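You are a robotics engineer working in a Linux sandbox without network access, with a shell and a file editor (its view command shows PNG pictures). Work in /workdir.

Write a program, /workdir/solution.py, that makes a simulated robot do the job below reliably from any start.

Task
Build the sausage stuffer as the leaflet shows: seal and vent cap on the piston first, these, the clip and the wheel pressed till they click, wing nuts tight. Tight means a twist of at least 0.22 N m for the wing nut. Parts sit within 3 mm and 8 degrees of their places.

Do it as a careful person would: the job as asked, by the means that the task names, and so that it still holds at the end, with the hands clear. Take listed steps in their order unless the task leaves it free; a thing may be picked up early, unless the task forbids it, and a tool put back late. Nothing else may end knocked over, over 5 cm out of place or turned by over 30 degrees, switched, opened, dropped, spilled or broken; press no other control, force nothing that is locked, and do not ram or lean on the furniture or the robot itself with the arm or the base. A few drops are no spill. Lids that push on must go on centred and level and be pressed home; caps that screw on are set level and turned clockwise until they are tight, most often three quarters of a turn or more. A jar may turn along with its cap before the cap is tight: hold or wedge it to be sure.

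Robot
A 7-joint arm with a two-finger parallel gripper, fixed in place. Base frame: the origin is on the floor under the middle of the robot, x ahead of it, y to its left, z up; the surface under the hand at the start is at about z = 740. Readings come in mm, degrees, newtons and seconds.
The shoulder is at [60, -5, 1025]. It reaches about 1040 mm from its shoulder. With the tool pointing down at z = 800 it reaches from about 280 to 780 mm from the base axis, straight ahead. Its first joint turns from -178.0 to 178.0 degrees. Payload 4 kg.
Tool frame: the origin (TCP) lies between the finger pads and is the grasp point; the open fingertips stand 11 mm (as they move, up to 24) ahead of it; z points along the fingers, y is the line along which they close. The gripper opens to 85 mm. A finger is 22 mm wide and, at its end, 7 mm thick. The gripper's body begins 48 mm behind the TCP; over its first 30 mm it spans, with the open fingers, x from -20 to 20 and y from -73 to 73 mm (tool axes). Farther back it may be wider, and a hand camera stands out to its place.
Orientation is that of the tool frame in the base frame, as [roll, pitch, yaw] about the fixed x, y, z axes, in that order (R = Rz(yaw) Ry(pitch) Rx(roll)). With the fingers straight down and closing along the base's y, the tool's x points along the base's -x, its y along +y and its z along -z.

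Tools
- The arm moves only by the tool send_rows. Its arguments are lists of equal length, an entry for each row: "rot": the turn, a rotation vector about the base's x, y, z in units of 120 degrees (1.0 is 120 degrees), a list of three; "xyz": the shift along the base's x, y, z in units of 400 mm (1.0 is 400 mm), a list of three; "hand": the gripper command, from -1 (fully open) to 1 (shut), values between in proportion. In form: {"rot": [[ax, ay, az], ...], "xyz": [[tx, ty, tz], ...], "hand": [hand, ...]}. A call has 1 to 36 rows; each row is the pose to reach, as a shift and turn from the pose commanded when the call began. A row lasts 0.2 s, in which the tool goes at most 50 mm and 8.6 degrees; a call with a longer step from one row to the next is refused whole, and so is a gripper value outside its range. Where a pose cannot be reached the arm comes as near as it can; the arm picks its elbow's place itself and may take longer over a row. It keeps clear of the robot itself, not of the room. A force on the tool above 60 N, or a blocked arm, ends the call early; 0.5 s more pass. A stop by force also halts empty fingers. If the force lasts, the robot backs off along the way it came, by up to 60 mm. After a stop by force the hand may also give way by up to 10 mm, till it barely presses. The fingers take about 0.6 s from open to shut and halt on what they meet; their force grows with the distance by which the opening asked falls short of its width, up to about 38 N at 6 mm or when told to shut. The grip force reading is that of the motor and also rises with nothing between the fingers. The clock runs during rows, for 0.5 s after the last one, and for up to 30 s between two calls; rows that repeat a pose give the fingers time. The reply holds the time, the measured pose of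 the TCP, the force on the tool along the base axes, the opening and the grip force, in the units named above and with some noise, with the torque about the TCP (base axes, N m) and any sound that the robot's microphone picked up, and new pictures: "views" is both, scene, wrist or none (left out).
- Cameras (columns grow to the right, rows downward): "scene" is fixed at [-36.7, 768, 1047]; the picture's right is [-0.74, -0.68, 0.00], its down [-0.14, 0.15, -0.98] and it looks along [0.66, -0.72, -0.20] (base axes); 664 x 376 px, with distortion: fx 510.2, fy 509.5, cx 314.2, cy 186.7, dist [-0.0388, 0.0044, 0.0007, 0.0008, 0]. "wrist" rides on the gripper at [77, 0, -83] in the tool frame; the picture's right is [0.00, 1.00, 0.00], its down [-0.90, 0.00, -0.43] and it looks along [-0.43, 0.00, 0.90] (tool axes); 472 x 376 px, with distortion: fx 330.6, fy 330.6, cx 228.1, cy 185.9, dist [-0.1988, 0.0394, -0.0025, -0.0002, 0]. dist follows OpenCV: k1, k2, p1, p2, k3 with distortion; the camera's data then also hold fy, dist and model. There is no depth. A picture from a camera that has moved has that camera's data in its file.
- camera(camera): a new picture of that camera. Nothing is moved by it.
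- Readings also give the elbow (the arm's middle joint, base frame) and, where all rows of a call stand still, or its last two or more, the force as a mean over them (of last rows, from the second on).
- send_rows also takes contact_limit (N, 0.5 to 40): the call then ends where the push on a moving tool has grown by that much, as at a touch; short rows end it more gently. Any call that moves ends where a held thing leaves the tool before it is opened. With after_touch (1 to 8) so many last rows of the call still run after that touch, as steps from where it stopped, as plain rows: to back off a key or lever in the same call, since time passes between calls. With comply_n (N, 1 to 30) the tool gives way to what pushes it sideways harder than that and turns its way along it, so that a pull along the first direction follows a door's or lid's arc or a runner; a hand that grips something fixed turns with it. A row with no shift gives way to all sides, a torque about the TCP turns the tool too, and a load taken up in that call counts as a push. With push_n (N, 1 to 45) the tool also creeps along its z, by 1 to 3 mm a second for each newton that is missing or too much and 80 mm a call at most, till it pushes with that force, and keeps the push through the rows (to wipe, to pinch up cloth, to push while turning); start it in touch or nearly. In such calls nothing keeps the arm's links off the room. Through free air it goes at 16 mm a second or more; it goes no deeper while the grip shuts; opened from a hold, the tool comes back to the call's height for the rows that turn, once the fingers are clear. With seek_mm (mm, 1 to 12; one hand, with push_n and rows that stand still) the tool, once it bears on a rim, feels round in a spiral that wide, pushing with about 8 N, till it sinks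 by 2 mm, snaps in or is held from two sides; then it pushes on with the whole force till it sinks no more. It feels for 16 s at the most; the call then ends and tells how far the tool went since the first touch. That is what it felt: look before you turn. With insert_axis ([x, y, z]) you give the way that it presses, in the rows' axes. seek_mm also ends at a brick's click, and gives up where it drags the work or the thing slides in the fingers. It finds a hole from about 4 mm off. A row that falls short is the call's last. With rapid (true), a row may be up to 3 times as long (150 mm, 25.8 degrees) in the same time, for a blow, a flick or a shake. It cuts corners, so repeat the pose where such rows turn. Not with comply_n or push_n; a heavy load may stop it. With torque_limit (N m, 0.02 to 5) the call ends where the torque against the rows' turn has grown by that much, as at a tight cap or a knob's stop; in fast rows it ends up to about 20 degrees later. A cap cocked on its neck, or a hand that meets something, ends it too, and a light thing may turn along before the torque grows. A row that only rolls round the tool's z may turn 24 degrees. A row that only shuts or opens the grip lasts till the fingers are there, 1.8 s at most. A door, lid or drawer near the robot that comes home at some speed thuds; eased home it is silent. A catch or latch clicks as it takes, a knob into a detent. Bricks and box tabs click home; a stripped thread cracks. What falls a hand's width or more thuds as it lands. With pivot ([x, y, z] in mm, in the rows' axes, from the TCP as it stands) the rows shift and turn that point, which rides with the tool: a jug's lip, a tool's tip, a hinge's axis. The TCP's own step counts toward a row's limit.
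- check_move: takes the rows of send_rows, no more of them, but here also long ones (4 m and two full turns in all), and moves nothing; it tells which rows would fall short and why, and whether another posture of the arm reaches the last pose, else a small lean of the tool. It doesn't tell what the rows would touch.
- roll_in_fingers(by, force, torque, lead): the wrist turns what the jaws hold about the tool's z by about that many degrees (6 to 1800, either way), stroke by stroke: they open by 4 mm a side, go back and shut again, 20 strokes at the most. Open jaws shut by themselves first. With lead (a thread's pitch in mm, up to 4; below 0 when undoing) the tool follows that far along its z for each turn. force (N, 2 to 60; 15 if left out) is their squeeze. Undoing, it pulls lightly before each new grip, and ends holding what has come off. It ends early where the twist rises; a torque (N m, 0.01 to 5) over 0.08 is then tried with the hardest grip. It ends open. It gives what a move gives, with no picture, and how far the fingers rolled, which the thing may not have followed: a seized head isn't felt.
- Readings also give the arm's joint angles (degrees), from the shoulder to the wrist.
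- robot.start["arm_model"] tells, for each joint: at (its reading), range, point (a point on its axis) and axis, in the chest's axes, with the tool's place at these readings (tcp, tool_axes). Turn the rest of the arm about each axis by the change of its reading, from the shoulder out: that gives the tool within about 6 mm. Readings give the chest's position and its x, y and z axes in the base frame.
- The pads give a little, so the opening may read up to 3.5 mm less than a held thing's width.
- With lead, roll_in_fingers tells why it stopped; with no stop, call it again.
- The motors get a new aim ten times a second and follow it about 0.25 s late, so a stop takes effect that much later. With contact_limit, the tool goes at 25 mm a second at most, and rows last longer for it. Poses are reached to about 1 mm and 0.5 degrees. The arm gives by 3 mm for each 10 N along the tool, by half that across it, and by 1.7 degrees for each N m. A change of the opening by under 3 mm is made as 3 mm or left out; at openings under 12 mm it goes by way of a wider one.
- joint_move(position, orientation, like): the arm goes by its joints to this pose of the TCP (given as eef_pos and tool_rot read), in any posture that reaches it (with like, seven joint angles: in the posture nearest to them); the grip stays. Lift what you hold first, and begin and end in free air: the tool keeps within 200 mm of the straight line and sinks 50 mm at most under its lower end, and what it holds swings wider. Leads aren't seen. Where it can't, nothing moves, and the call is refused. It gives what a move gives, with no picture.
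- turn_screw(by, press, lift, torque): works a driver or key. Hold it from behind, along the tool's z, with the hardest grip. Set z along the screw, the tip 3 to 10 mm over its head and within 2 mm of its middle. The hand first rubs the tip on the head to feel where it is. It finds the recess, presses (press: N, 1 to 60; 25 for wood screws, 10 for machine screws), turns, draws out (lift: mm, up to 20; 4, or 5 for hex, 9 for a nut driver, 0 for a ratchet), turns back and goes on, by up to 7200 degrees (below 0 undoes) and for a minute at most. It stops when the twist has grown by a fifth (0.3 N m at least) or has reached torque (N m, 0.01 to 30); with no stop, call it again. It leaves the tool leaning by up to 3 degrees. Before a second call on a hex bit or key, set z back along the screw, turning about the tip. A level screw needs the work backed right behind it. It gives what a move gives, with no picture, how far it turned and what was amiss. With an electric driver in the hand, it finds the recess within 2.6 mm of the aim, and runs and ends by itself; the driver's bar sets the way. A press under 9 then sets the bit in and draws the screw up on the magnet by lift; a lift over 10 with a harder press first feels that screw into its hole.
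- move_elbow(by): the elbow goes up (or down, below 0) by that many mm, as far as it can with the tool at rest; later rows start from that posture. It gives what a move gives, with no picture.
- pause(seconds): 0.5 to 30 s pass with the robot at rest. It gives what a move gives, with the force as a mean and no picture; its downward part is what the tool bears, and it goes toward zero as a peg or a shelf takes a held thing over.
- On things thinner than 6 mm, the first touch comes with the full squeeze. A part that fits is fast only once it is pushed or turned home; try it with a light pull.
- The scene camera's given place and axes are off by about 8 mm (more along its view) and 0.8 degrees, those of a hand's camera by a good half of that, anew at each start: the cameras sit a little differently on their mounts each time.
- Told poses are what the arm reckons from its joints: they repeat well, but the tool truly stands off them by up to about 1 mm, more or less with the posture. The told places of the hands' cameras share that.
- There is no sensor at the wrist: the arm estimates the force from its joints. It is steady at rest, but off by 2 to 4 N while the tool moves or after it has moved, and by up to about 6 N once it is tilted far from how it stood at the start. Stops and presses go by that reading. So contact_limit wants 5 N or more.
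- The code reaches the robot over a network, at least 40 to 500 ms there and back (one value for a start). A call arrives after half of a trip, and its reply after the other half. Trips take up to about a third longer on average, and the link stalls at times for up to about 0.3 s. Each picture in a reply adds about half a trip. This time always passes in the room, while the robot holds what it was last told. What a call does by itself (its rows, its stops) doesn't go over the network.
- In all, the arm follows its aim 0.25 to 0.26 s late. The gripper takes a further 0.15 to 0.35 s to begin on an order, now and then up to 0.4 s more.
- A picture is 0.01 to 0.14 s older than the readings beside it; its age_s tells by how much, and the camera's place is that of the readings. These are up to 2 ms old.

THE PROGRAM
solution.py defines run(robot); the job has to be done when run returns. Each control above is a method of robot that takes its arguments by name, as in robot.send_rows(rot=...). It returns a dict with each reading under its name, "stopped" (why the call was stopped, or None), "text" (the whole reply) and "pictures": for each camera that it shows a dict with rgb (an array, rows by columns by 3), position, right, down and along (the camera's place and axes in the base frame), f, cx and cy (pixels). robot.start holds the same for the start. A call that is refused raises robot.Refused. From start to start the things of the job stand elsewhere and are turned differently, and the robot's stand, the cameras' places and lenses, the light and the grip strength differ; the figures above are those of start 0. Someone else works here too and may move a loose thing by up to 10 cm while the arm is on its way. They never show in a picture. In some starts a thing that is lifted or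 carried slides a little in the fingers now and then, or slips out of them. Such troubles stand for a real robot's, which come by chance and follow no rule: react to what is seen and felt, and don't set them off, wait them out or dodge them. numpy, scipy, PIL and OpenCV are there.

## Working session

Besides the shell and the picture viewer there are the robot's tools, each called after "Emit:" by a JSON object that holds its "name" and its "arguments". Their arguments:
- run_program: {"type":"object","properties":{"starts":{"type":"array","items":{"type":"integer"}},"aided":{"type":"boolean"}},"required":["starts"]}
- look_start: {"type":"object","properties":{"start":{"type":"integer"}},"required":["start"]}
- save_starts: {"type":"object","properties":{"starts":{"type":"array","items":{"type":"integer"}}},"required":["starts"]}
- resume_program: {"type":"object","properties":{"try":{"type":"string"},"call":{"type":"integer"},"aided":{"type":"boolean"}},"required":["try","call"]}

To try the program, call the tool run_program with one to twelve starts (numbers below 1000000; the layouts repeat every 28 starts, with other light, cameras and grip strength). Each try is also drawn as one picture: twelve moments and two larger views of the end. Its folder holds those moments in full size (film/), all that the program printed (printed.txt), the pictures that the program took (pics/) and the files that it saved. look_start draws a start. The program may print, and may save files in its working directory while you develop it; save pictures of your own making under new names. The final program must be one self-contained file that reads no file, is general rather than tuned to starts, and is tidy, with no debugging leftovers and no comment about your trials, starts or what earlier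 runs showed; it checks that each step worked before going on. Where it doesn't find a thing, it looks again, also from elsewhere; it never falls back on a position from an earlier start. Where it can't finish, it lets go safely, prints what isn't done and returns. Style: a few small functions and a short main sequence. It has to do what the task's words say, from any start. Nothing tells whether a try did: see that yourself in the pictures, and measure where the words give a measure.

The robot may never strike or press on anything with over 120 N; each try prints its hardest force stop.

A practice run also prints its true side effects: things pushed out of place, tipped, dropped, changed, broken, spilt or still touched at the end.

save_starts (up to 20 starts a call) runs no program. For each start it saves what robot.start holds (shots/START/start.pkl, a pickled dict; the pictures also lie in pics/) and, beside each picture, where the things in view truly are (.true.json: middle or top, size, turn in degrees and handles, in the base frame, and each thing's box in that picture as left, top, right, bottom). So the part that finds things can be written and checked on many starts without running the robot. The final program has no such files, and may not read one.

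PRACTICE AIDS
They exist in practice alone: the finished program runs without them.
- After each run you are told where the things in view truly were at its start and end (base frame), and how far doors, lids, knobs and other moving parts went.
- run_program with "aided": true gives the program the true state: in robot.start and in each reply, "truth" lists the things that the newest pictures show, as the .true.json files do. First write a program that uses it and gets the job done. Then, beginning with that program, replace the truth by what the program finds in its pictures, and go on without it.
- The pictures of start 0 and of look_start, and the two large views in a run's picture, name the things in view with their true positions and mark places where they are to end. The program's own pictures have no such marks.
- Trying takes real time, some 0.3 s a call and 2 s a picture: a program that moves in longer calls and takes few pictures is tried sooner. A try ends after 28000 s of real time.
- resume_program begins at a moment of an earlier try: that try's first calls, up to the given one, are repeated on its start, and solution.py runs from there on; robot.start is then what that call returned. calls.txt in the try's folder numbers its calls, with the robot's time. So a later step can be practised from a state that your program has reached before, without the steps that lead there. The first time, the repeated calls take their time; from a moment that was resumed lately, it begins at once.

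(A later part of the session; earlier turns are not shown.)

```bash
cd /workdir; cat src/a_geometry.py src/b_robot.py src/c_parts.py
```

```text
"""Builds the sausage stuffer: finds each part with the hand camera, carries it to its seat and checks it."""
from dataclasses import dataclass, field
from functools import cache, cached_property, partial
from itertools import cycle, islice, pairwise, product

import cv2
import numpy as np
from numpy.linalg import inv, norm
from scipy.spatial.transform import Rotation


class Trouble(Exception):
    """A step did not work out."""


# ---------------------------------------------------------------- poses (4 x 4; mm and degrees)

def frame(at=(0, 0, 0), rpy=(0, 0, 0)):
    pose = np.eye(4)
    pose[:3, :3], pose[:3, 3] = Rotation.from_euler('xyz', rpy, degrees=True).as_matrix(), at
    return pose


def twist(step):
    """The pose of a shift (first three numbers) and a rotation vector (last three)."""
    pose = np.eye(4)
    pose[:3, :3], pose[:3, 3] = Rotation.from_rotvec(step[3:], degrees=True).as_matrix(), step[:3]
    return pose


def change(old, new):
    """The shift and rotation vector, in base axes, that lead from one pose to another."""
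    turn = Rotation.from_matrix(new[:3, :3] @ old[:3, :3].T).as_rotvec(degrees=True)
    return np.r_[new[:3, 3] - old[:3, 3], turn]


def moved(pose, step):
    """The pose shifted, and turned about its own origin, in base axes."""
    new = twist(step) @ pose
    new[:3, 3] = pose[:3, 3] + step[:3]
    return new


def put(pose, points):
    return np.asarray(points) @ pose[:3, :3].T + pose[:3, 3]


def up(pose, height):
    return frame((0, 0, height)) @ pose


def spin(angle):
    return frame(rpy=(0, 0, angle))


def hand(yaw, tilt):
    """The fingers point down, tilted toward the heading yaw; the camera is on that side."""
    return frame(rpy=(180, -tilt, yaw))


def heading(x, y, *_):
    return np.degrees(np.arctan2(y, x))


def grid(*axes):
    return np.stack(np.meshgrid(*axes, indexing='ij'), -1)


# ---------------------------------------------------------------- shapes

def lathe(profile, at=(0, 0), sides=24, arc=(0, 360)):
    a = np.radians(np.linspace(*arc, sides + 1))
    return np.array([np.c_[at[0] + r * np.cos(a), at[1] + r * np.sin(a), 0 * a + z] for r, z in profile])


def tube(inner, outer, z0, z1, **more):
    return lathe([(inner, z0), (outer, z0), (outer, z1), (inner, z1), (inner, z0)], **more)


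def prism(corners, z0, z1):
    rim = np.array([*corners, corners[0]], float)
    hub = 0 * rim + rim[:-1].mean(0)
    return np.array([np.c_[xy, 0 * xy[:, 0] + z] for xy, z in ((hub, z0), (rim, z0), (rim, z1), (hub, z1))])


def box(x0, x1, y0, y1, z0, z1, r=0):
    (x0, x1), (y0, y1) = sorted((x0, x1)), sorted((y0, y1))
    centres = (x1 - r, y1 - r), (x0 + r, y1 - r), (x0 + r, y0 + r), (x1 - r, y0 + r)
    return prism([(x + r * np.cos(a), y + r * np.sin(a)) for k, (x, y) in enumerate(centres)
                  for a in (k + np.linspace(0, 1, 5 if r else 1)) * np.pi / 2], z0, z1)


def turned(solid, rpy, at=(0, 0, 0)):
    return put(frame(at, rpy), solid)


class Mesh:
    """Solids made of four-sided faces, which can tell their visible edges and what they hide."""

    def __init__(self, *solids, clear=False):
        self.solids, self.clear = solids, clear
        quads, edges, sides = [], [], []
        for solid in solids:
            q = np.stack([solid[:-1, :-1], solid[:-1, 1:], solid[1:, 1:], solid[1:, :-1]], 2)
            index = sum(map(len, quads)) + np.arange(q[..., 0, 0].size).reshape(q.shape[:2])
            quads.append(q.reshape(-1, 4, 3))
            edges += [q[:, :, :2].reshape(-1, 2, 3), q[:, :, ::3].reshape(-1, 2, 3)]
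            sides += [np.c_[index.ravel(), np.roll(index, 1, axis).ravel()] for axis in (0, 1)]
        self.quads, self.edges, self.sides = np.vstack(quads), np.vstack(edges), np.vstack(sides)
        self.corners = self.quads.reshape(-1, 3)
        self.bounds = grid(*zip(self.corners.min(0), self.corners.max(0))).reshape(-1, 3)
        normals = np.cross(self.quads[:, 2] - self.quads[:, 0], self.quads[:, 3] - self.quads[:, 1])
        self.normals = normals / norm(normals, axis=1, keepdims=True)
        self.lengths = norm(self.edges[:, 1] - self.edges[:, 0], axis=1)
        self.sharp = self.normals[self.sides].prod(1).sum(1) < 0.8

    @cache
    def surface(self, spacing):
        points = []
        for a, b, c, d in self.quads:
            spans = max(norm(b - a), norm(c - d)), max(norm(d - a), norm(c - b))
            s, t = grid(*(np.linspace(0, 1, int(span / spacing) + 2) for span in spans)).reshape(-1, 2, 1).swapaxes(0, 1)
            points.append((1 - t) * (a + s * (b - a)) + t * (d + s * (c - d)))
        return np.vstack(points)

    def facing(self, eye):
        return ((eye - self.quads[:, 0]) * self.normals).sum(1) > 0

    def outline(self, eye, spacing):
        """Points along the silhouette and the sharp edges that face the eye, and the edges' directions."""
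        front = self.facing(eye)[self.sides]
        shown = np.flatnonzero((front[:, 0] != front[:, 1]) | self.sharp & (front.any(1) | self.clear))
        ends = np.cumsum(self.lengths[shown])
        marks = np.arange(spacing / 2, ends[-1], spacing)
        which = np.searchsorted(ends, marks)
        a, b = self.edges[shown[which]].swapaxes(0, 1)
        along = (b - a) / norm(b - a, axis=1, keepdims=True)
        return b - along * (ends[which] - marks)[:, None], along

    def hides(self, eye, points):
        front = self.facing(eye) & (not self.clear)
        rays, normals, points = self.quads[front] - eye, self.normals[front], points - eye
        behind = points @ normals.T < (normals * rays[:, 0]).sum(1) - 0.4
        for k in range(4):
            behind &= points @ np.cross(rays[:, k], rays[:, k - 1]).T >= -1e-3
        return behind.any(1)


# ---------------------------------------------------------------- the robot

TABLE = 740
CRUISE = TABLE + 205                     # the hand and its load travel above this height
SHOULDER = np.array([60, 0, 1025])
UPPER_ARM, FOREARM, WRIST = 420.8, 314.4, 309.6
LENS, LENS_AXIS = np.array([77, 0, -83]), np.array([-0.43, 0, 0.903])
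OPEN = 85


def fingertip(gap):
    """How far the fingertips stand ahead of the TCP at that opening."""
    return np.sqrt(57.15 ** 2 - (gap / 2 - 6.2) ** 2) - 33.15


@cache
def gripper(gap, whole=True):
    """The hand in the tool frame; if not whole, only what the hand camera sees of it."""
    z, y = fingertip(gap), gap / 2
    outlines = [(11.3, [(y, z), (y, z - 38), (y + 7, z - 38), (y + 7, z)]),
                (11.3, [(y + 7, z - 1), (y + 7, z - 38), (y + 15, z - 34), (y + 13, z - 12)]),
                (14, [(y + 15, z - 33), (y + 4, z - 42), (y + 22, z - 58), (y + 32, z - 49)]),
                (20, [(y + 10, z - 37), (y + 1, z - 42), (8, -74), (19, -82), (y + 14, z - 47)]),
                (14, [(y + 32, z - 49), (y + 20, z - 52), (30, -90), (68, -92)])]
    fingers = [turned(prism(outline, -half, half), (90, 0, yaw)) for half, outline in outlines for yaw in (90, -90)]
    body = [box(-20, 20, -45, 45, -100, -50), box(-40, 40, -40, 40, -145, -100), box(-62, -28, -15, 15, -120, -82),
            box(35, 98, -16, 16, -125, -80), box(-46, 46, -46, 46, -355, -145), box(40, 80, -47, 47, -170, -135)]
    return Mesh(*fingers, *body * whole)


def wrist(pose):
    return put(pose, (0, 0, -WRIST)) - SHOULDER


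def joints(pose, like=np.zeros(7)):
    """The joint angles that reach the pose with the elbow up and the wrist as near to the given angles as can be."""
    x, y, z = wrist(pose)
    span = np.clip(norm((x, y, z)), UPPER_ARM - FOREARM + 1, UPPER_ARM + FOREARM - 1)
    bend = np.degrees(np.arccos((span ** 2 - UPPER_ARM ** 2 - FOREARM ** 2) / (2 * UPPER_ARM * FOREARM)))
    lift = np.degrees(np.arccos((span ** 2 + UPPER_ARM ** 2 - FOREARM ** 2) / (2 * span * UPPER_ARM)))
    swing, lean = heading(x, y), heading(z, np.hypot(x, y)) - lift
    rest = frame(rpy=(0, lean + bend, swing)).T @ pose
    tilt = heading(rest[2, 2], norm(rest[:2, 2]))
    ways = [np.array([swing, lean, 0, bend, -heading(*side * rest[:, 2]), side * tilt, heading(*side * rest[2, :2])]) for side in (1, -1)]
    return min(ways, key=lambda q: norm((q - like)[4:] * (1.5, 0, 1)))


def posture(q):
    """The pose of the tool at these joint angles."""
    upper = frame(SHOULDER, (0, q[1], q[0])) @ frame((0, 0, UPPER_ARM), (0, 0, -q[2]))
    lower = frame(rpy=(0, q[3], 0)) @ frame((0, 0, FOREARM), (0, 0, -q[4]))
    return upper @ lower @ frame(rpy=(0, q[5], 0)) @ frame((0, 0, WRIST), (0, 0, 180 - q[6]))


def strain(pose, above):
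    """How near the arm gets to its limits on the way down to the pose; 1 or more is out of reach."""
    top = joints(above)
    return (abs(np.array([top, joints(pose, top)])[:, 3:] - (81, 0, 0, 0)) / (59, 150, 110, 160)).max()


def cruising(pose, load=None):
    """The pose raised until the hand and its load (points in the tool frame) are above all parts."""
    points = gripper(0).corners if load is None else np.vstack([gripper(0).corners, load])
    return up(pose, max(0, CRUISE - put(pose, points)[:, 2].min()))


def drawn_in(pose):
    """The pose drawn toward the robot as far as the arm's length demands."""
    x, y, z = wrist(pose)
    excess = max(0, 1 - np.sqrt(722 ** 2 - z ** 2) / np.hypot(x, y))
    return frame((-x * excess, -y * excess, 0)) @ pose


class Arm:
    """Moves the robot; all steps are reckoned from the measured pose."""

    def __init__(self, robot):
        self.robot, self.opening, self.clicks = robot, OPEN, 0
        self.load = None                 # the points of the held part, in the tool frame
        self.note(robot.start)

    def note(self, reply):
        """Takes in the robot's reply and tells why the call was stopped, if it was."""
        self.reply, self.pose, self.gap = reply, frame(reply['eef_pos'], reply['tool_rot']), reply['finger_gap']
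        self.angles, self.force = np.array(reply['joint angles']), np.array(reply.get('mean force', reply['contact_force']))
        self.torque = reply['ft_torque'][2]
        self.clicks += any(sound in reply.get('heard', '') for sound in ('snap', 'click'))
        emptied = 'left the tool' in (reply['stopped'] or '')
        if self.load is not None and (emptied or self.gap < self.opening + 2):
            self.load = None
            raise Trouble('it slipped out of the fingers')
        return None if emptied else reply['stopped']

    def picture(self):
        return self.robot.camera(camera='wrist')['pictures']['wrist']

    def rows(self, steps, **options):
        steps = np.array(steps, float)
        return self.note(self.robot.send_rows(xyz=(steps[:, :3] / 400).tolist(), rot=(steps[:, 3:] / 120).tolist(),
                                              hand=[1 - 2 * self.opening / OPEN] * len(steps), **options))

    def shift(self, step, pace=40, sweep=6, **options):
        """Goes straight by that step, at most pace mm and sweep degrees a row; tells why it stopped early, if so."""
        count = int(max(norm(step[:3]) / pace, norm(step[3:]) / sweep)) + 1
        for done in range(0, count, 34):
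            marks = np.arange(1, min(34, count - done) + 1)
            if self.rows(np.outer([*marks, marks[-1]], step) / count, **options):
                return self.reply['stopped']

    def move(self, pose, **options):
        for _ in range(3):
            if self.shift(change(self.pose, pose), **options):
                raise Trouble('the hand met something')
            if norm(change(self.pose, pose)) < 3:
                return
        if norm(change(self.pose, pose)) > 5:
            raise Trouble('a pose was out of reach')

    def settle(self, pose, point=(0, 0, 0), **options):
        """Moves to the pose again and again, as the joints stick a little, until that point of the tool is just there."""
        for tolerance in np.linspace(0.25, 0.7, 10):
            self.move(pose, **options)
            if norm((put(self.pose, point) - put(pose, point)) * (1, 1, 0.4)) < tolerance:
                return

    def hop(self, pose, like):
        angles = Rotation.from_matrix(pose[:3, :3]).as_euler('xyz', degrees=True)
        try:
            reply = self.robot.joint_move(position=pose[:3, 3].tolist(), orientation=angles.tolist(), like=like.tolist())
        except self.robot.Refused:
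            return self.move(pose)
        if self.note(reply):
            raise Trouble('the arm met something')

    def rise(self):
        """Goes straight up until the hand and its load are above all parts."""
        top = drawn_in(cruising(self.pose, self.load))
        if top[2, 3] > self.pose[2, 3] + 2:
            self.move(top)

    def travel(self, pose):
        """Goes straight up, across by the joints, and straight down to the pose."""
        self.rise()
        end = drawn_in(cruising(pose, self.load))
        now, then = self.angles, joints(end)
        hops = int(np.max(np.abs(then - now) / (45, 35, 60, 45, 50, 40, 170))) + 1
        for q in np.linspace(now, then, hops + 1)[1:-1]:
            self.hop(drawn_in(cruising(posture(q), self.load)), q)
        self.hop(end, then)
        self.move(pose)

    def grip(self, opening):
        opening = np.clip(opening, 0, OPEN)
        if opening != self.opening:
            self.opening = opening
            self.rows(np.zeros((3, 6)))

    def lower(self, depth):
        """Goes down slowly by that depth, or until it touches something."""
        self.shift((0, 0, -depth, 0, 0, 0), pace=2, contact_limit=6)

    def bear(self, force, free):
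        """Pushes straight down with that force, or until something clicks; free is the reading in free air."""
        clicks = self.clicks
        for _ in range(14):
            excess = self.force - free - (0, 0, force)
            if self.clicks > clicks or abs(excess[2]) < 1.5:
                break
            step = np.clip(excess * (0.2, 0.2, 0.6), (-1, -1, -4), (1, 1, 6))
            self.rows([[*step, 0, 0, 0]] * 3)

    def feel(self):
        """Feels round for the hole, bearing on its rim, and pushes in."""
        self.rows(np.zeros((3, 6)), push_n=8, seek_mm=4, insert_axis=[0, 0, -1])

    def wring(self, torque):
        """Turns clockwise in small steps until the twist reads that much at rest; tells whether it came to that."""
        for _ in range(15):
            self.rows([[0, 0, 0, 0, 0, -2.5]] * 3)
            if self.torque > torque:
                return True

    def turn(self, angle, sweep, **options):
        """Turns clockwise about the vertical, at most sweep degrees a row; tells why it stopped early, if so."""
        return self.shift((0, 0, 0, 0, 0, -angle), sweep=sweep, **options)
# ---------------------------------------------------------------- the kit

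@dataclass(eq=False)
class Grip:
    pose: np.ndarray                     # of the tool, in the part's frame
    width: float
    cost: float


def grips(width, spot, depth, yaws, tilts, rest=np.eye(4)):
    """Grips on a resting part whose pads reach down to the spot (turned by the yaw) and bear on depth mm above it."""
    pad = grid(np.arange(-11, 12), [0], fingertip(width) - np.arange(38)).reshape(-1, 3)
    found = []
    for yaw, tilt in product(yaws, tilts):
        points = put(hand(0, tilt), pad)
        low = points[:, 2].min()
        x, y, _ = points[points[:, 2] < low + depth].mean(0)
        pose = inv(rest) @ spin(yaw) @ frame(np.subtract(spot, (x, y, low))) @ hand(0, tilt)
        found.append(Grip(pose, width, abs(tilt - tilts[0]) / 40))
    return found


@dataclass(eq=False)
class Part:
    name: str
    mesh: Mesh
    colour: tuple
    grips: list                          # grips that can seat it
    spares: list = ()                    # further grips, good for moving it on the table
    tamps: list = ()                     # for a part that clicks: ways to press on it with the fingertips
    rest: np.ndarray = field(default_factory=frame)      # its pose when it lies at the table's origin
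    marks: list = ()                     # details that tell which way a round part faces
    ways: list = (0,)                    # the turns about the vertical in which it can go on its seat
    host: 'Part' = None
    seat: np.ndarray = None              # its place in the host's frame
    hovers: tuple = ()                   # the heights above its seat at which it is lined up
    jam: float = 0                       # if it stops higher above its seat than this, it has not gone in
    short: float = 0                     # how far above its seat the fingers have to let go of it
    feels: bool = False                  # whether the grip on it is firm enough to feel for the seat
    push: float = 0                      # the force with which the grip presses it home


# Colours are ranges of redness, blueness and brightness, as logarithms relative to the table's.
GREEN = (-0.08, 0.08), (-0.09, 0.08), (-1.3, 0.6)
RED = (0.25, 3), (-0.2, 0.5), (-3, 0.6)
ORANGE = (0.35, 1.2), (-1.5, -0.2), (-1.3, 0.5)
BLUE = (-1, 0.05), (0.25, 1.2), (-1.5, 0.5)
WHITE = (0.07, 0.27), (0.03, 0.25), (0, 1.5)
BLACK = (0.04, 0.3), (0.04, 0.3), (-2.5, 0)
STEEL = (0.06, 0.27), (0.04, 0.27), (-1.5, 1.5)
GLASS = (0.04, 0.17), (0.04, 0.17), (-0.7, 0.3)

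ROUND = range(0, 360, 15)
LEANING = 0, 20, 40
CAP_REST, NOZZLE_REST = frame((8, 0, 6.3), (0, -90, 0)), frame((0, 0, 15.7), (8, 0, 0))
WING = (7, 2), (13.4, 5.1), (17.9, 14.8), (16.4, 18.9), (10.9, 18.5), (7, 10.7)
STUB = tube(0, 2.8, 19.1, 27, at=(19.4, 0))[:4]
THIMBLE = lathe([(0, 10), (3.2, 10), (3.2, 0), (6.3, 0), (6.3, 15), (5.3, 16), (0, 16)])
OUTLET = turned(tube(7, 10.7, 39, 49.7), (90, 0, 0), (0, 0, 18))

STAND = Part(
    'stand', Mesh(box(-84.1, 84.1, -69.7, 51.1, 2.3, 13.1, 13), tube(40, 44.2, 13.1, 23, sides=40, arc=(-71, 251)),
                  box(-10.1, 10.1, -69.7, -56.2, 13.1, 22.3),
                  *(solid for s in (1, -1) for solid in (
                      box(s * 16.8, s * 21.9, -63.5, -47.6, 13.1, 49.3), box(s * 12.8, s * 16.8, -50.3, -47.6, 13.1, 44.3),
                      box(s * 10.4, s * 16.8, -63.5, -56.2, 13.1, 44.3),
                      lathe([(0, 13.1), (7, 13.1), (7, 141.6), (3.8, 141.6), (3.8, 169), (0, 169)], (s * 62, 0))))),
    RED, grips(44, (-55.5, 0, 22), 26, [90], (25, 35, 15, 45)))
PISTON = Part(
    'piston', Mesh(lathe([(0, 0), (35.3, 0), (35.3, 8.4), (27.9, 8.4), (27.9, 19.1), (0, 19.1)], sides=48), STUB,
                   lathe([(0, 19.1), (5.8, 19.1), (5.8, 152.3), (4.1, 152.3), (4.1, 164), (0, 164)])),
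    WHITE, grips(11.6, (0, 0, 124), 28, ROUND, (15, 0, 30, 45)), marks=[Mesh(STUB), Mesh(turned(THIMBLE, (0, 0, 0), (19.4, 0, 21)))],
    host=STAND, seat=frame((0, 0, 19)), hovers=(122,), jam=12, feels=True, push=15)
SEAL = Part(
    'seal', Mesh(tube(29.9, 35.3, 0, 9.5, sides=48)),
    ORANGE, [grip for y in (32.5, -32.5) for grip in grips(5.4, (0, y, 3), 6.5, ROUND, [50])],
    spares=grips(5.4, (0, 32.5, 2), 7.5, ROUND, LEANING), tamps=grips(59, (0, 0, 9.5), 1, ROUND, (56, 62)), ways=ROUND,
    host=PISTON, seat=frame((0, 0, 9)), hovers=(170, 25), jam=14, short=8.5)
CAP = Part(
    'vent cap', Mesh(THIMBLE),
    BLUE, grips(12.6, (-4, 0, 1.2), 8, [0], [55], CAP_REST) + grips(12.6, (4.5, 0, 1.2), 8, [180], [-42], CAP_REST),
    spares=grips(12.6, (0, 0, 1.5), 9, (0, 180), LEANING, CAP_REST) + grips(16, (0, 0, 1.5), 9, (90, 270), LEANING, CAP_REST),
    tamps=grips(0, (-2.5, 0, 16), 1, (165, 180, 195), (60, 65)), rest=CAP_REST, ways=range(-30, 31, 15),
    host=PISTON, seat=frame((19.4, 0, 20)), hovers=(24, 13), jam=5.8, short=4)
BARREL = Part(
    'barrel', Mesh(lathe([(0, 0), (38.8, 0), (38.8, 115), (35.8, 115), (35.8, 5), (0, 5)], sides=48), OUTLET, clear=True),
    GLASS, grips(78, (0, 0, 87), 28, ROUND, (0, 15, 30, 45)), marks=[Mesh(OUTLET)],
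    host=STAND, seat=frame((0, 0, 14)), hovers=(50,), jam=4, feels=True, push=8)
NOZZLE = Part(
    'nozzle', Mesh(turned(box(-15.7, 15.7, -15.5, 15.5, -1.9, 1.9), (90, 0, 0)),
                   turned(lathe([(0, 1.9), (9.6, 1.9), (6.7, 70), (0, 70)]), (90, 0, 0))),
    WHITE, grips(17.6, (-29, 0, 3), 14, [90], (25, 35, 45), NOZZLE_REST),
    spares=grips(17.6, (-29, 0, 3), 14, [90], (10, -10), NOZZLE_REST) + grips(17.6, (29, 0, 3), 14, [270], LEANING, NOZZLE_REST),
    rest=NOZZLE_REST, host=STAND, seat=frame((0, -53.3, 31.5)), hovers=(46, 37), jam=8, push=8)
CLIP = Part(
    'clip', Mesh(box(-25.5, 25.5, -7.8, 7.8, 12, 16.2), *(box(s * 23, s * 25.5, -7.8, 7.8, 0, 12) for s in (1, -1))),
    BLACK, grips(51.5, (0, 0, 2), 14, (90, 270), (35, 45)),
    spares=grips(15.6, (0, 0, 3), 13, (0, 180), LEANING) + grips(51.5, (0, 0, 2), 14, (90, 270), (0, 15)),
    tamps=grips(0, (0, 0, 16.2), 1, (90, 270), (35, 45)), ways=(0, 180),
    host=STAND, seat=frame((0, -55.5, 39)), hovers=(25,), jam=6.5, feels=True, push=33)
CROSSHEAD = Part(
    'crosshead', Mesh(box(-76, 76, -13.8, 13.8, 0, 14, 9), tube(7.2, 12.9, 14, 22),
                      *(tube(4.5, 4.51, 14, 14.01, at=(x, 0), sides=16) for x in (62, -62))),
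    RED, grips(27.6, (0, 0, 3), 11, (0, 180), (0, 15, 30)), spares=grips(27.6, (0, 0, 3), 11, (0, 180), [45]), ways=(0, 180),
    host=STAND, seat=frame((0, 0, 142)), hovers=(52,), jam=7, feels=True, push=8)
NUTS = [Part(
    'wing nut', Mesh(lathe([(4, 0), (7.7, 0), (7.2, 10.7), (4, 10.7), (4, 0)]),
                     *(turned(prism(WING, -1.6, 1.6), (90, 0, yaw)) for yaw in (0, 180))),
    STEEL, grips(15.2, (0, 0, 2), 9, (0, 180), [0]),
    spares=grips(15.2, (0, 0, 2), 9, (0, 180), (20, 40)) + grips(35.8, (0, 0, 4), 14, (90, 270), LEANING), ways=ROUND,
    host=STAND, seat=frame((x, 0, 156)), hovers=(26,), jam=10.5, feels=True, push=4) for x in (62, -62)]
WHEEL = Part(
    'wheel', Mesh(tube(0, 12, 0, 13.5)[:4], lathe([(0, 13.5), (29, 13.5), (29, 22.5), (0, 25)], sides=12)),
    BLACK, grips(56, (0, 0, 10), 12, range(15, 360, 30), (0, 15, 30)), spares=grips(56, (0, 0, 10), 12, range(15, 360, 30), [45]),
    tamps=grips(0, (0, 0, 25), 1, ROUND, (0, 15, 30)), ways=ROUND[::2],
    host=STAND, seat=frame((0, 0, 171)), hovers=(24,), jam=6.5, feels=True, push=28)
KIT = [STAND, SEAL, CAP, BARREL, NOZZLE, CLIP, PISTON, CROSSHEAD, *NUTS, WHEEL]


@cache
def joined(part, fitted):
    """The part's mesh with those of the fitted parts that sit on it."""
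    riders = [put(rider.seat, solid) for rider in fitted if rider.host is part for solid in joined(rider, fitted).solids]
    return Mesh(*part.mesh.solids, *riders) if riders else part.mesh
```

```bash
cd /workdir; cat src/d_vision.py src/e_search.py src/f_plan.py
```

```text
# ---------------------------------------------------------------- pictures

class Shot:
    """A picture of the hand camera. Things in it are pairs of a mesh and a pose."""

    def __init__(self, picture, tool, gap):
        self.picture, self.tool, self.fingers = picture, tool, (gripper(round(gap), False), tool)
        self.image = cv2.GaussianBlur(picture['rgb'].astype(np.float32), (0, 0), 0.7)
        self.camera = np.eye(4)
        self.camera[:3] = np.transpose([picture[key] for key in ('right', 'down', 'along', 'position')])

    def pixels(self, points, pose=np.eye(4)):
        """Where points, given in a frame with that pose, lie in the picture."""
        points = put(inv(self.camera) @ pose, points)
        x, y = np.moveaxis(np.clip(points[..., :2] / np.maximum(points[..., 2:], 1), -1.2, 1.2), -1, 0)
        p, (k1, k2, p1, p2, _) = self.picture, self.picture['dist']
        r = x * x + y * y
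        gain = 1 + k1 * r + k2 * r * r
        return np.stack([p['cx'] + p['f'] * (x * gain + 2 * p1 * x * y + p2 * (r + 2 * x * x)),
                         p['cy'] + p['fy'] * (y * gain + p1 * (r + 2 * y * y) + 2 * p2 * x * y)], -1)

    def shows(self, pixels):
        return ((pixels > 3) & (pixels < np.array(self.image.shape[1::-1]) - 4)).all(-1)

    def cover(self, things, margin=2):
        """The mask of the pixels that the things cover."""
        mask = np.zeros(self.image.shape[:2], np.uint8)
        for mesh, pose in things:
            for quad in self.pixels(mesh.quads, pose).round().astype(np.int32):
                cv2.fillConvexPoly(mask, quad, 1)
        return cv2.dilate(mask, np.ones((2 * margin + 1,) * 2)) > 0

    def coloured(self, colour, table):
        """The mask of the pixels that have this colour."""
        r, g, b = np.moveaxis(np.log((cv2.GaussianBlur(self.image, (0, 0), 0.7) + 6) / (table + 6)), -1, 0)
        return np.all([(low < tone) & (tone < high) for tone, (low, high) in zip((r - g, b - g, g), colour)], 0)

    def sees(self, points, mesh, pose, others):
        """Which of the mesh's points are in the picture, and not hidden."""
        seen = self.shows(self.pixels(points, pose))
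        for blind, at in (self.fingers, (mesh, pose), *others):
            seen[seen] = ~blind.hides(put(inv(at), self.camera[:3, 3]), put(inv(at) @ pose, points[seen]))
        return seen

    def fill(self, mask, mesh, pose, others):
        """The share of the mesh's visible surface that lies in the mask."""
        points = mesh.surface(2)
        pixels = self.pixels(points[self.sees(points, mesh, pose, others)], pose).round().astype(int)
        return mask[pixels[:, 1], pixels[:, 0]].sum() / (len(pixels) + 10)

    def edges(self, mesh, pose, others):
        """The mesh's visible edge points, their pixels and the edges' normals in the picture."""
        eye = put(inv(pose), self.camera[:3, 3])
        scale = norm(eye) / self.picture['f']
        points, along = mesh.outline(eye, 3 * scale)
        pixels = self.pixels(points, pose)
        along = self.pixels(points + along * scale, pose) - pixels
        seen = self.sees(points, mesh, pose, others) & (norm(along, axis=1) > 0.3)
        return points[seen], pixels[seen], along[seen, ::-1] * (1, -1) / norm(along[seen], axis=1, keepdims=True)

    @cached_property
    def grain(self):
        """For each pixel, the doubled angle of its gradient as a vector, whose length nears 1 on an edge."""
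        y, x = np.gradient(self.image, axis=(0, 1)) / np.sqrt(self.image.mean(2, keepdims=True) + 20)
        xx, xy, yy = (cv2.GaussianBlur(term.sum(2), (0, 0), 0.6) for term in (x * x, x * y, y * y))
        return np.dstack([xx - yy, 2 * xy]) * (~self.cover([self.fingers]) / (xx + yy + 0.15))[..., None]

    def rate(self, pixels, normals):
        """How clearly an edge with that normal lies at each pixel (up to 1)."""
        x, y = normals.T
        return (sample(self.grain, pixels) * np.c_[x * x - y * y, 2 * x * y]).sum(-1)

    def seek(self, pixels, normals, reach):
        """How far along each normal the likeliest edge lies, and how strong it is."""
        marks = np.arange(-reach - 1, reach + 1.1, 0.5)
        lines = pixels[:, None] + marks[:, None] * normals[:, None]
        shade = np.mean([sample(self.image, lines + normals[:, None, ::-1] * (side, -side), cv2.INTER_CUBIC)
                         for side in (-1.2, 0, 1.2)], 0)
        slope = norm(shade[:, 2:] - shade[:, :-2], axis=2) / np.sqrt(shade[:, 1:-1].mean(2).clip(0) + 20)
        a, b, c, marks = slope[:, :-2], slope[:, 1:-1], slope[:, 2:], marks[2:-2]
        merit = np.where((b >= a) & (b > c), np.sqrt(b) * np.exp(-(marks / reach) ** 2), 0)
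        best = np.arange(len(pixels)), merit.argmax(1)
        a, b, c = a[best], b[best], c[best]
        return marks[best[1]] + (a - c) / np.minimum(a - 2 * b + c, -1e-6) / 4, np.where(merit[best] > 0, b, 0)


def sample(image, pixels, kind=cv2.INTER_LINEAR):
    """The image's values at a table of pixels; zero outside it."""
    return cv2.remap(image.astype(np.float32), pixels.astype(np.float32), None, kind)


def scan(mesh, pose, shots, others, shifts):
    """For each of the shifts, how many of the mesh's edges it puts on those of the pictures."""
    merit = -norm(shifts, axis=1) / 10
    for shot in shots:
        points, _, normals = shot.edges(mesh, pose, others)
        if len(points):
            merit += shot.rate(shot.pixels(put(pose, points) + shifts[:, None]), normals).sum(1)
    return merit


def fit(mesh, shots, others, place, spread, start, reaches):
    """Finds the numbers x, each about zero within its spread, at which the mesh's edges at the pose place(x, shot)
    lie on those of the pictures. Also tells what share of its edges were found there."""
    x = np.divide(start, np.maximum(spread, 1e-6))
    for reach in reaches:
        rows = [np.zeros((0, len(x) + 2))]
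        for shot in shots:
            points, pixels, normals = shot.edges(mesh, place(x * spread, shot), others)
            if len(points):
                nudged = (place((x + dx) * spread, shot) for dx in np.eye(len(x)) / 100)
                slopes = [100 * ((shot.pixels(points, pose) - pixels) * normals).sum(1) for pose in nudged]
                rows.append(np.column_stack([*slopes, *shot.seek(pixels, normals, reach)]))
        *slopes, offsets, strengths = np.vstack(rows).T
        slopes, trust, step = np.array(slopes), np.minimum(strengths / 0.6, 1) ** 2, 0 * x
        for k in range(6):
            weights = trust / (1 + ((offsets - step @ slopes) / (reach / (3 + k) + 0.15)) ** 2) / 4
            step = np.linalg.solve(slopes * weights @ slopes.T + np.eye(len(x)), slopes * weights @ offsets - x)
        x += step
    return x * spread, (trust * np.exp(-(offsets - step @ slopes) ** 2)).sum() / (len(trust) + 10)


SLIDING = 20, 20, 0, 0, 0, 20            # how far a part can be off on the table: along x, y, z and about them
SLIPPING = 2.5, 0.8, 2.5, 1, 4, 1        # the same in the fingers, in the tool's axes
FINE = 4, 3, 2, 2


def align(mesh, pose, shots, others, spread=SLIDING, axes=None):
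    """The pose near the given one that the pictures show, and how well they show it (0 to 1)."""
    axes = frame(pose[:3, 3]) if axes is None else axes
    shots = [shot for shot in shots if shot.shows(shot.pixels(mesh.corners, pose)).any()]

    def place(x, shot=None):
        return axes @ twist(x) @ inv(axes) @ pose
    shifts = grid(*(np.arange(-8, 9) if s > 2 else [0] for s in spread[:3])).reshape(-1, 3)
    turns = grid(*((0, -2, 2, -4, 4, -6, 6) if s > 3 else [0] for s in spread[3:])).reshape(-1, 3)
    merits = np.array([scan(mesh, place(np.r_[0, 0, 0, turn]), shots, others, shifts @ axes[:3, :3].T) for turn in turns])
    turn, shift = np.unravel_index(merits.argmax(), merits.shape)
    starts = {(0,) * 6, (*shifts[shift], *turns[turn])}
    x, match = max((fit(mesh, shots, others, place, spread, start, FINE) for start in starts), key=lambda found: found[1])
    return place(x), match * (1.4 if mesh.clear else 1)


def calibrate(pose, shots):
    """The stand's pose, and the error in the camera's told place, from views of the stand."""
    def place(x, shot):
        return shot.camera @ inv(twist(x[6:])) @ inv(shot.camera) @ moved(pose, x[:6])
    x, match = fit(STAND.mesh, shots, [], place, SLIDING + (8, 8, 8, 1, 1, 1), np.zeros(12), (14, 12, 10, 8, 6) + FINE)
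    return moved(pose, x[:6]), twist(x[6:]), match


def orient(part, pose, shots, others, angles=range(0, 360, 3)):
    """The pose turned about the vertical so that one of the part's marks lies where the pictures show it."""
    def merit(mark, pose):
        seen = [(shot, *shot.edges(mark, pose, [(part.mesh, pose), *others])[1:]) for shot in shots]
        return sum((shot.rate(pixels[None], normals) - 0.25).sum() for shot, pixels, normals in seen if len(pixels))
    return max(product(part.marks, (pose @ spin(angle) for angle in angles)), key=lambda pair: merit(*pair))[1]


def hollow(pose, shots):
    """How much darker than its rim the middle of the lying cap's end is: over 0.7 at a hole, and just 0.7 if unseen."""
    shot = min(shots, key=lambda shot: put(inv(pose), shot.camera[:3, 3])[2])
    eye = put(inv(pose), shot.camera[:3, 3])
    if -eye[2] < 0.45 * norm(eye):
        return 0.7
    face = grid(np.arange(-2.5, 2.6, 0.5), np.arange(-6, 6.1, 0.5), [0])[:, :, 0]
    blue = cv2.blur(sample(shot.image, shot.pixels(face, pose))[..., 2], (3, 3)) + 4
    return np.log(np.minimum(blue[:, :8].max(1), blue[:, -8:].max(1)) / blue[:, 9:-9].min(1)).max()
# ---------------------------------------------------------------- searching the table

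CORNER, CELLS = np.array([150, -500]), (900, 1400)           # of the table's maps, whose cells are 1 mm wide


def plane(height, middle=CORNER, radius=np.inf):
    """Points 2 mm apart at that height above the table: all over it, or around a middle."""
    low, high = np.maximum(CORNER, middle[:2] - radius), np.minimum(CORNER + CELLS, middle[:2] + radius)
    return grid(np.arange(low[0], high[0], 2), np.arange(low[1], high[1], 2), [TABLE + height])[:, :, 0]


def table_colour(shots):
    """The commonest colour ahead of the robot."""
    ahead = plane(0, np.array([590, 200]), 200)[::3, ::3]
    colours = np.vstack([sample(shot.image, shot.pixels(ahead))[shot.shows(shot.pixels(ahead))] for shot in shots])
    tints = np.log(colours[:, ::2] + 6) - np.log(colours[:, 1:2] + 6)
    counts, *marks = np.histogram2d(*tints.T, bins=[np.arange(-1, 1, 0.04)] * 2)
    peak = [mark[k] + 0.02 for mark, k in zip(marks, np.unravel_index(counts.argmax(), counts.shape))]
    return np.median(colours[norm(tints - peak, axis=1) < 0.06], axis=0)


def spot(part, shots, others, table, middle=CORNER, radius=np.inf, riders=()):
    """The likeliest poses of the part, with how well its colour fills its outline and the table's surrounds it."""
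    body = put(part.rest, part.mesh.surface(1.5))
    body = body[body[:, 2] < 26]
    centre = (body.min(0) + body.max(0)) / 2
    points, sums = plane(centre[2], middle, radius), 0
    for shot in shots:
        own = np.any([shot.coloured(piece.colour, table) for piece in (part, *riders)], 0)
        masks = own, shot.coloured(GREEN, table), np.ones(own.shape)
        sums += sample(np.dstack(masks) * ~shot.cover([shot.fingers, *others])[..., None], shot.pixels(points))
    own, green, _ = np.moveaxis(2 * sums / (sums[..., 2:] + 0.1) - 1, -1, 0)
    yaws, merits = range(0, 360, 360 if part in (SEAL, PISTON, WHEEL) else 10), []
    for yaw in yaws:
        half = int(norm(body - centre, axis=1).max() / 2) + 8
        inside = np.zeros((2 * half + 1,) * 2, np.float32)
        inside[tuple((put(spin(yaw), body - centre)[:, :2] / 2 + half).round().astype(int).T)] = 1
        halo = cv2.dilate(inside, np.ones((13, 13))) - cv2.dilate(inside, np.ones((5, 5)))
        merits.append(cv2.filter2D(own, -1, inside / inside.sum()) + cv2.filter2D(green / 3 - own, -1, halo / halo.sum()))
    merits = np.array(merits) / 2.33
    for _ in range(3):
        turn, x, y = np.unravel_index(merits.argmax(), merits.shape)
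        for k in range(turn, turn - len(yaws), -3):
            if k == turn or merits[k, x, y] > max(0.5, merits[turn, x, y] - 0.12):
                yield frame(points[x, y], (0, 0, yaws[k])) @ frame(-centre) @ part.rest, merits[turn, x, y]
        merits[:, norm(points - points[x, y], axis=2) < 25] = -1


def chart(shots, things, table):
    """A height map of what else stands on the table: each spot is as high as no picture sees past it."""
    def seen(masks, level):
        return np.any([sample(mask, shot.pixels(plane(level))) > 0.5 for mask, shot in zip(masks, shots)], 0)
    greens = [cv2.morphologyEx(np.uint8(shot.coloured(GREEN, table) & ~shot.cover([shot.fingers])), cv2.MORPH_OPEN, np.ones((3, 3)))
              for shot in shots]
    outlines, _ = cv2.findContours(cv2.erode(np.uint8(seen(greens, 0)), np.ones((9, 9))), cv2.RETR_EXTERNAL, cv2.CHAIN_APPROX_SIMPLE)
    taken = cv2.fillConvexPoly(np.zeros(plane(0).shape[:2], np.uint8), cv2.convexHull(max(outlines, key=cv2.contourArea)), 1)
    heights, clear = TABLE - 1 + np.float32(taken), [green | shot.cover(things, 4) for green, shot in zip(greens, shots)]
    for low, high in pairwise((4, 25, 50, 90, 140, 200, 270)):
        taken = cv2.morphologyEx(taken & ~seen(clear, low), cv2.MORPH_OPEN, np.ones((5, 5)))
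        heights[taken > 0] = TABLE + high
    return heights.repeat(2, 0).repeat(2, 1)
# ---------------------------------------------------------------- room to move

BLOCKED = 100                            # the cost of each loose part that is in the way
SLACK = 16                               # how much wider than a part the fingers come down on it


def cells(points):
    return tuple(np.clip((points[:, :2] - CORNER).round().astype(int), 0, np.subtract(CELLS, 1)).T)


class Room:
    """Height maps of the table with things on it, one with a tight margin and one with a wide one."""

    def __init__(self, clutter, things, movable):
        heights, owners = clutter.copy(), np.uint8(clutter > TABLE) * 255
        for part, (mesh, pose) in things.items():
            points = put(pose, mesh.surface(1.5))
            np.maximum.at(heights, cells(points), np.float32(points[:, 2]))
            owners[cells(points)] = KIT.index(part) if part in movable else 255
        margin = cv2.getStructuringElement(cv2.MORPH_ELLIPSE, (7, 7))
        self.tight, self.owners = cv2.dilate(heights, margin), cv2.dilate(owners, margin)
        self.wide, self.known = cv2.dilate(heights, np.ones((25, 25))), {}

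    def hits(self, points):
        """The movable parts that lie at or above the points; None stands for anything else."""
        owners = self.owners[cells(points)][points[:, 2] < self.tight[cells(points)]]
        return [KIT[k] if 0 < k < len(KIT) else None for k in np.unique(owners)]

    def cost(self, pose, opening, load=None):
        """How awkward it is to bring the hand straight down to the pose; infinite if it cannot be done."""
        key = opening, (pose.round(2) + 0).tobytes()
            self.known[key] = np.inf
            if (worst := strain(pose, cruising(pose, load))) < 1:
                points = reach_of(pose, opening)
                if None not in (hits := self.hits(points)):
                    near = (points[:, 2] < self.wide[cells(points)] + 8).sum()
                    self.known[key] = worst ** 6 + np.sqrt(near) / 30 + BLOCKED * len(hits)

    def gripping(self, part, pose, grips, slack=SLACK):
        """The cost of each grip on the part at that pose."""
        return np.array([grip.cost + self.cost(pose @ grip.pose, grip.width + slack, put(inv(grip.pose), part.mesh.bounds))
                         for grip in grips])

    def seating(self, part, host):
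        """The cost of each way round (rows) and grip (columns) of seating the part on its host at that pose."""
        costs = np.array([self.gripping(part, up(host, part.short) @ seat, part.grips, 10) for seat in seats(part)])
        return costs + (self.tamping(part, host).min() if part.short else 0)

    def tamping(self, part, host):
        return self.gripping(part, up(host, 4) @ part.seat, part.tamps, 0)

    def spots(self, part, shunned):
        """Free places for the part, the best first, away from the shunned point."""
        points = plane(0)[::8, ::8].reshape(-1, 3)
        clearance = cv2.distanceTransform(np.uint8(self.tight == TABLE), cv2.DIST_L2, 5)[cells(points)]
        slack = np.minimum(clearance, norm(points - shunned, axis=1) - 110)
        slack -= norm(put(part.rest, part.mesh.corners)[:, :2], axis=1).max()
        merit = np.minimum(slack, 45) - abs(norm((points - SHOULDER)[:, :2], axis=1) - 530) / 5
        merit[slack < 8] = -np.inf
        while np.isfinite(merit.max()):
            yield (point := points[merit.argmax()])
            merit[norm(points - point, axis=1) < 45] = -np.inf


def reach_of(pose, opening):
    """Points all over the hand at that pose."""
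    return put(pose, gripper(round(min(opening, OPEN))).surface(6))


def seats(part):
    return [part.seat @ spin(way) for way in part.ways]


def cheapest(options, costs, complaint):
    if not np.isfinite(costs).any():
        raise Trouble(complaint)
    return options[np.argmin(costs)]


def viewpoint(room, target, distance, yaw, tilt):
    """A pose from which the hand camera faces the target, as near to the wish as there is room for."""
    wishes = product(range(-135, 181, 45), range(-75, 76, 25), range(-50, 51, 10), (0, 40, 90))
    for roll, turn, lean, back in sorted(wishes, key=lambda wish: norm(np.divide(wish, (130, 25, 8, 50)))):
        view = frame(target) @ hand(heading(*target - SHOULDER) + yaw + turn, tilt + lean) @ twist(np.r_[0, 0, 0, LENS_AXIS * roll])
        pose = view @ frame(-LENS - LENS_AXIS * (distance + back))
        if room.cost(up(pose, -15), OPEN) < 1 and strain(pose, pose) < 1:
            return pose
    raise Trouble('there is no room to look')


def within_reach(stand):
    """The stand's pose, drawn toward the robot until the hand can work straight down on it."""
    offsets = (put(stand, [(0, 0, 0), (62, 0, 0), (-62, 0, 0)]) - SHOULDER) * (1, 1, 0)
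    excess = (norm(offsets, axis=1) - (635, 665, 665)).max()
    return frame(-offsets[0] / norm(offsets[0]) * (excess + 5)) @ stand if excess > 0 else stand
```

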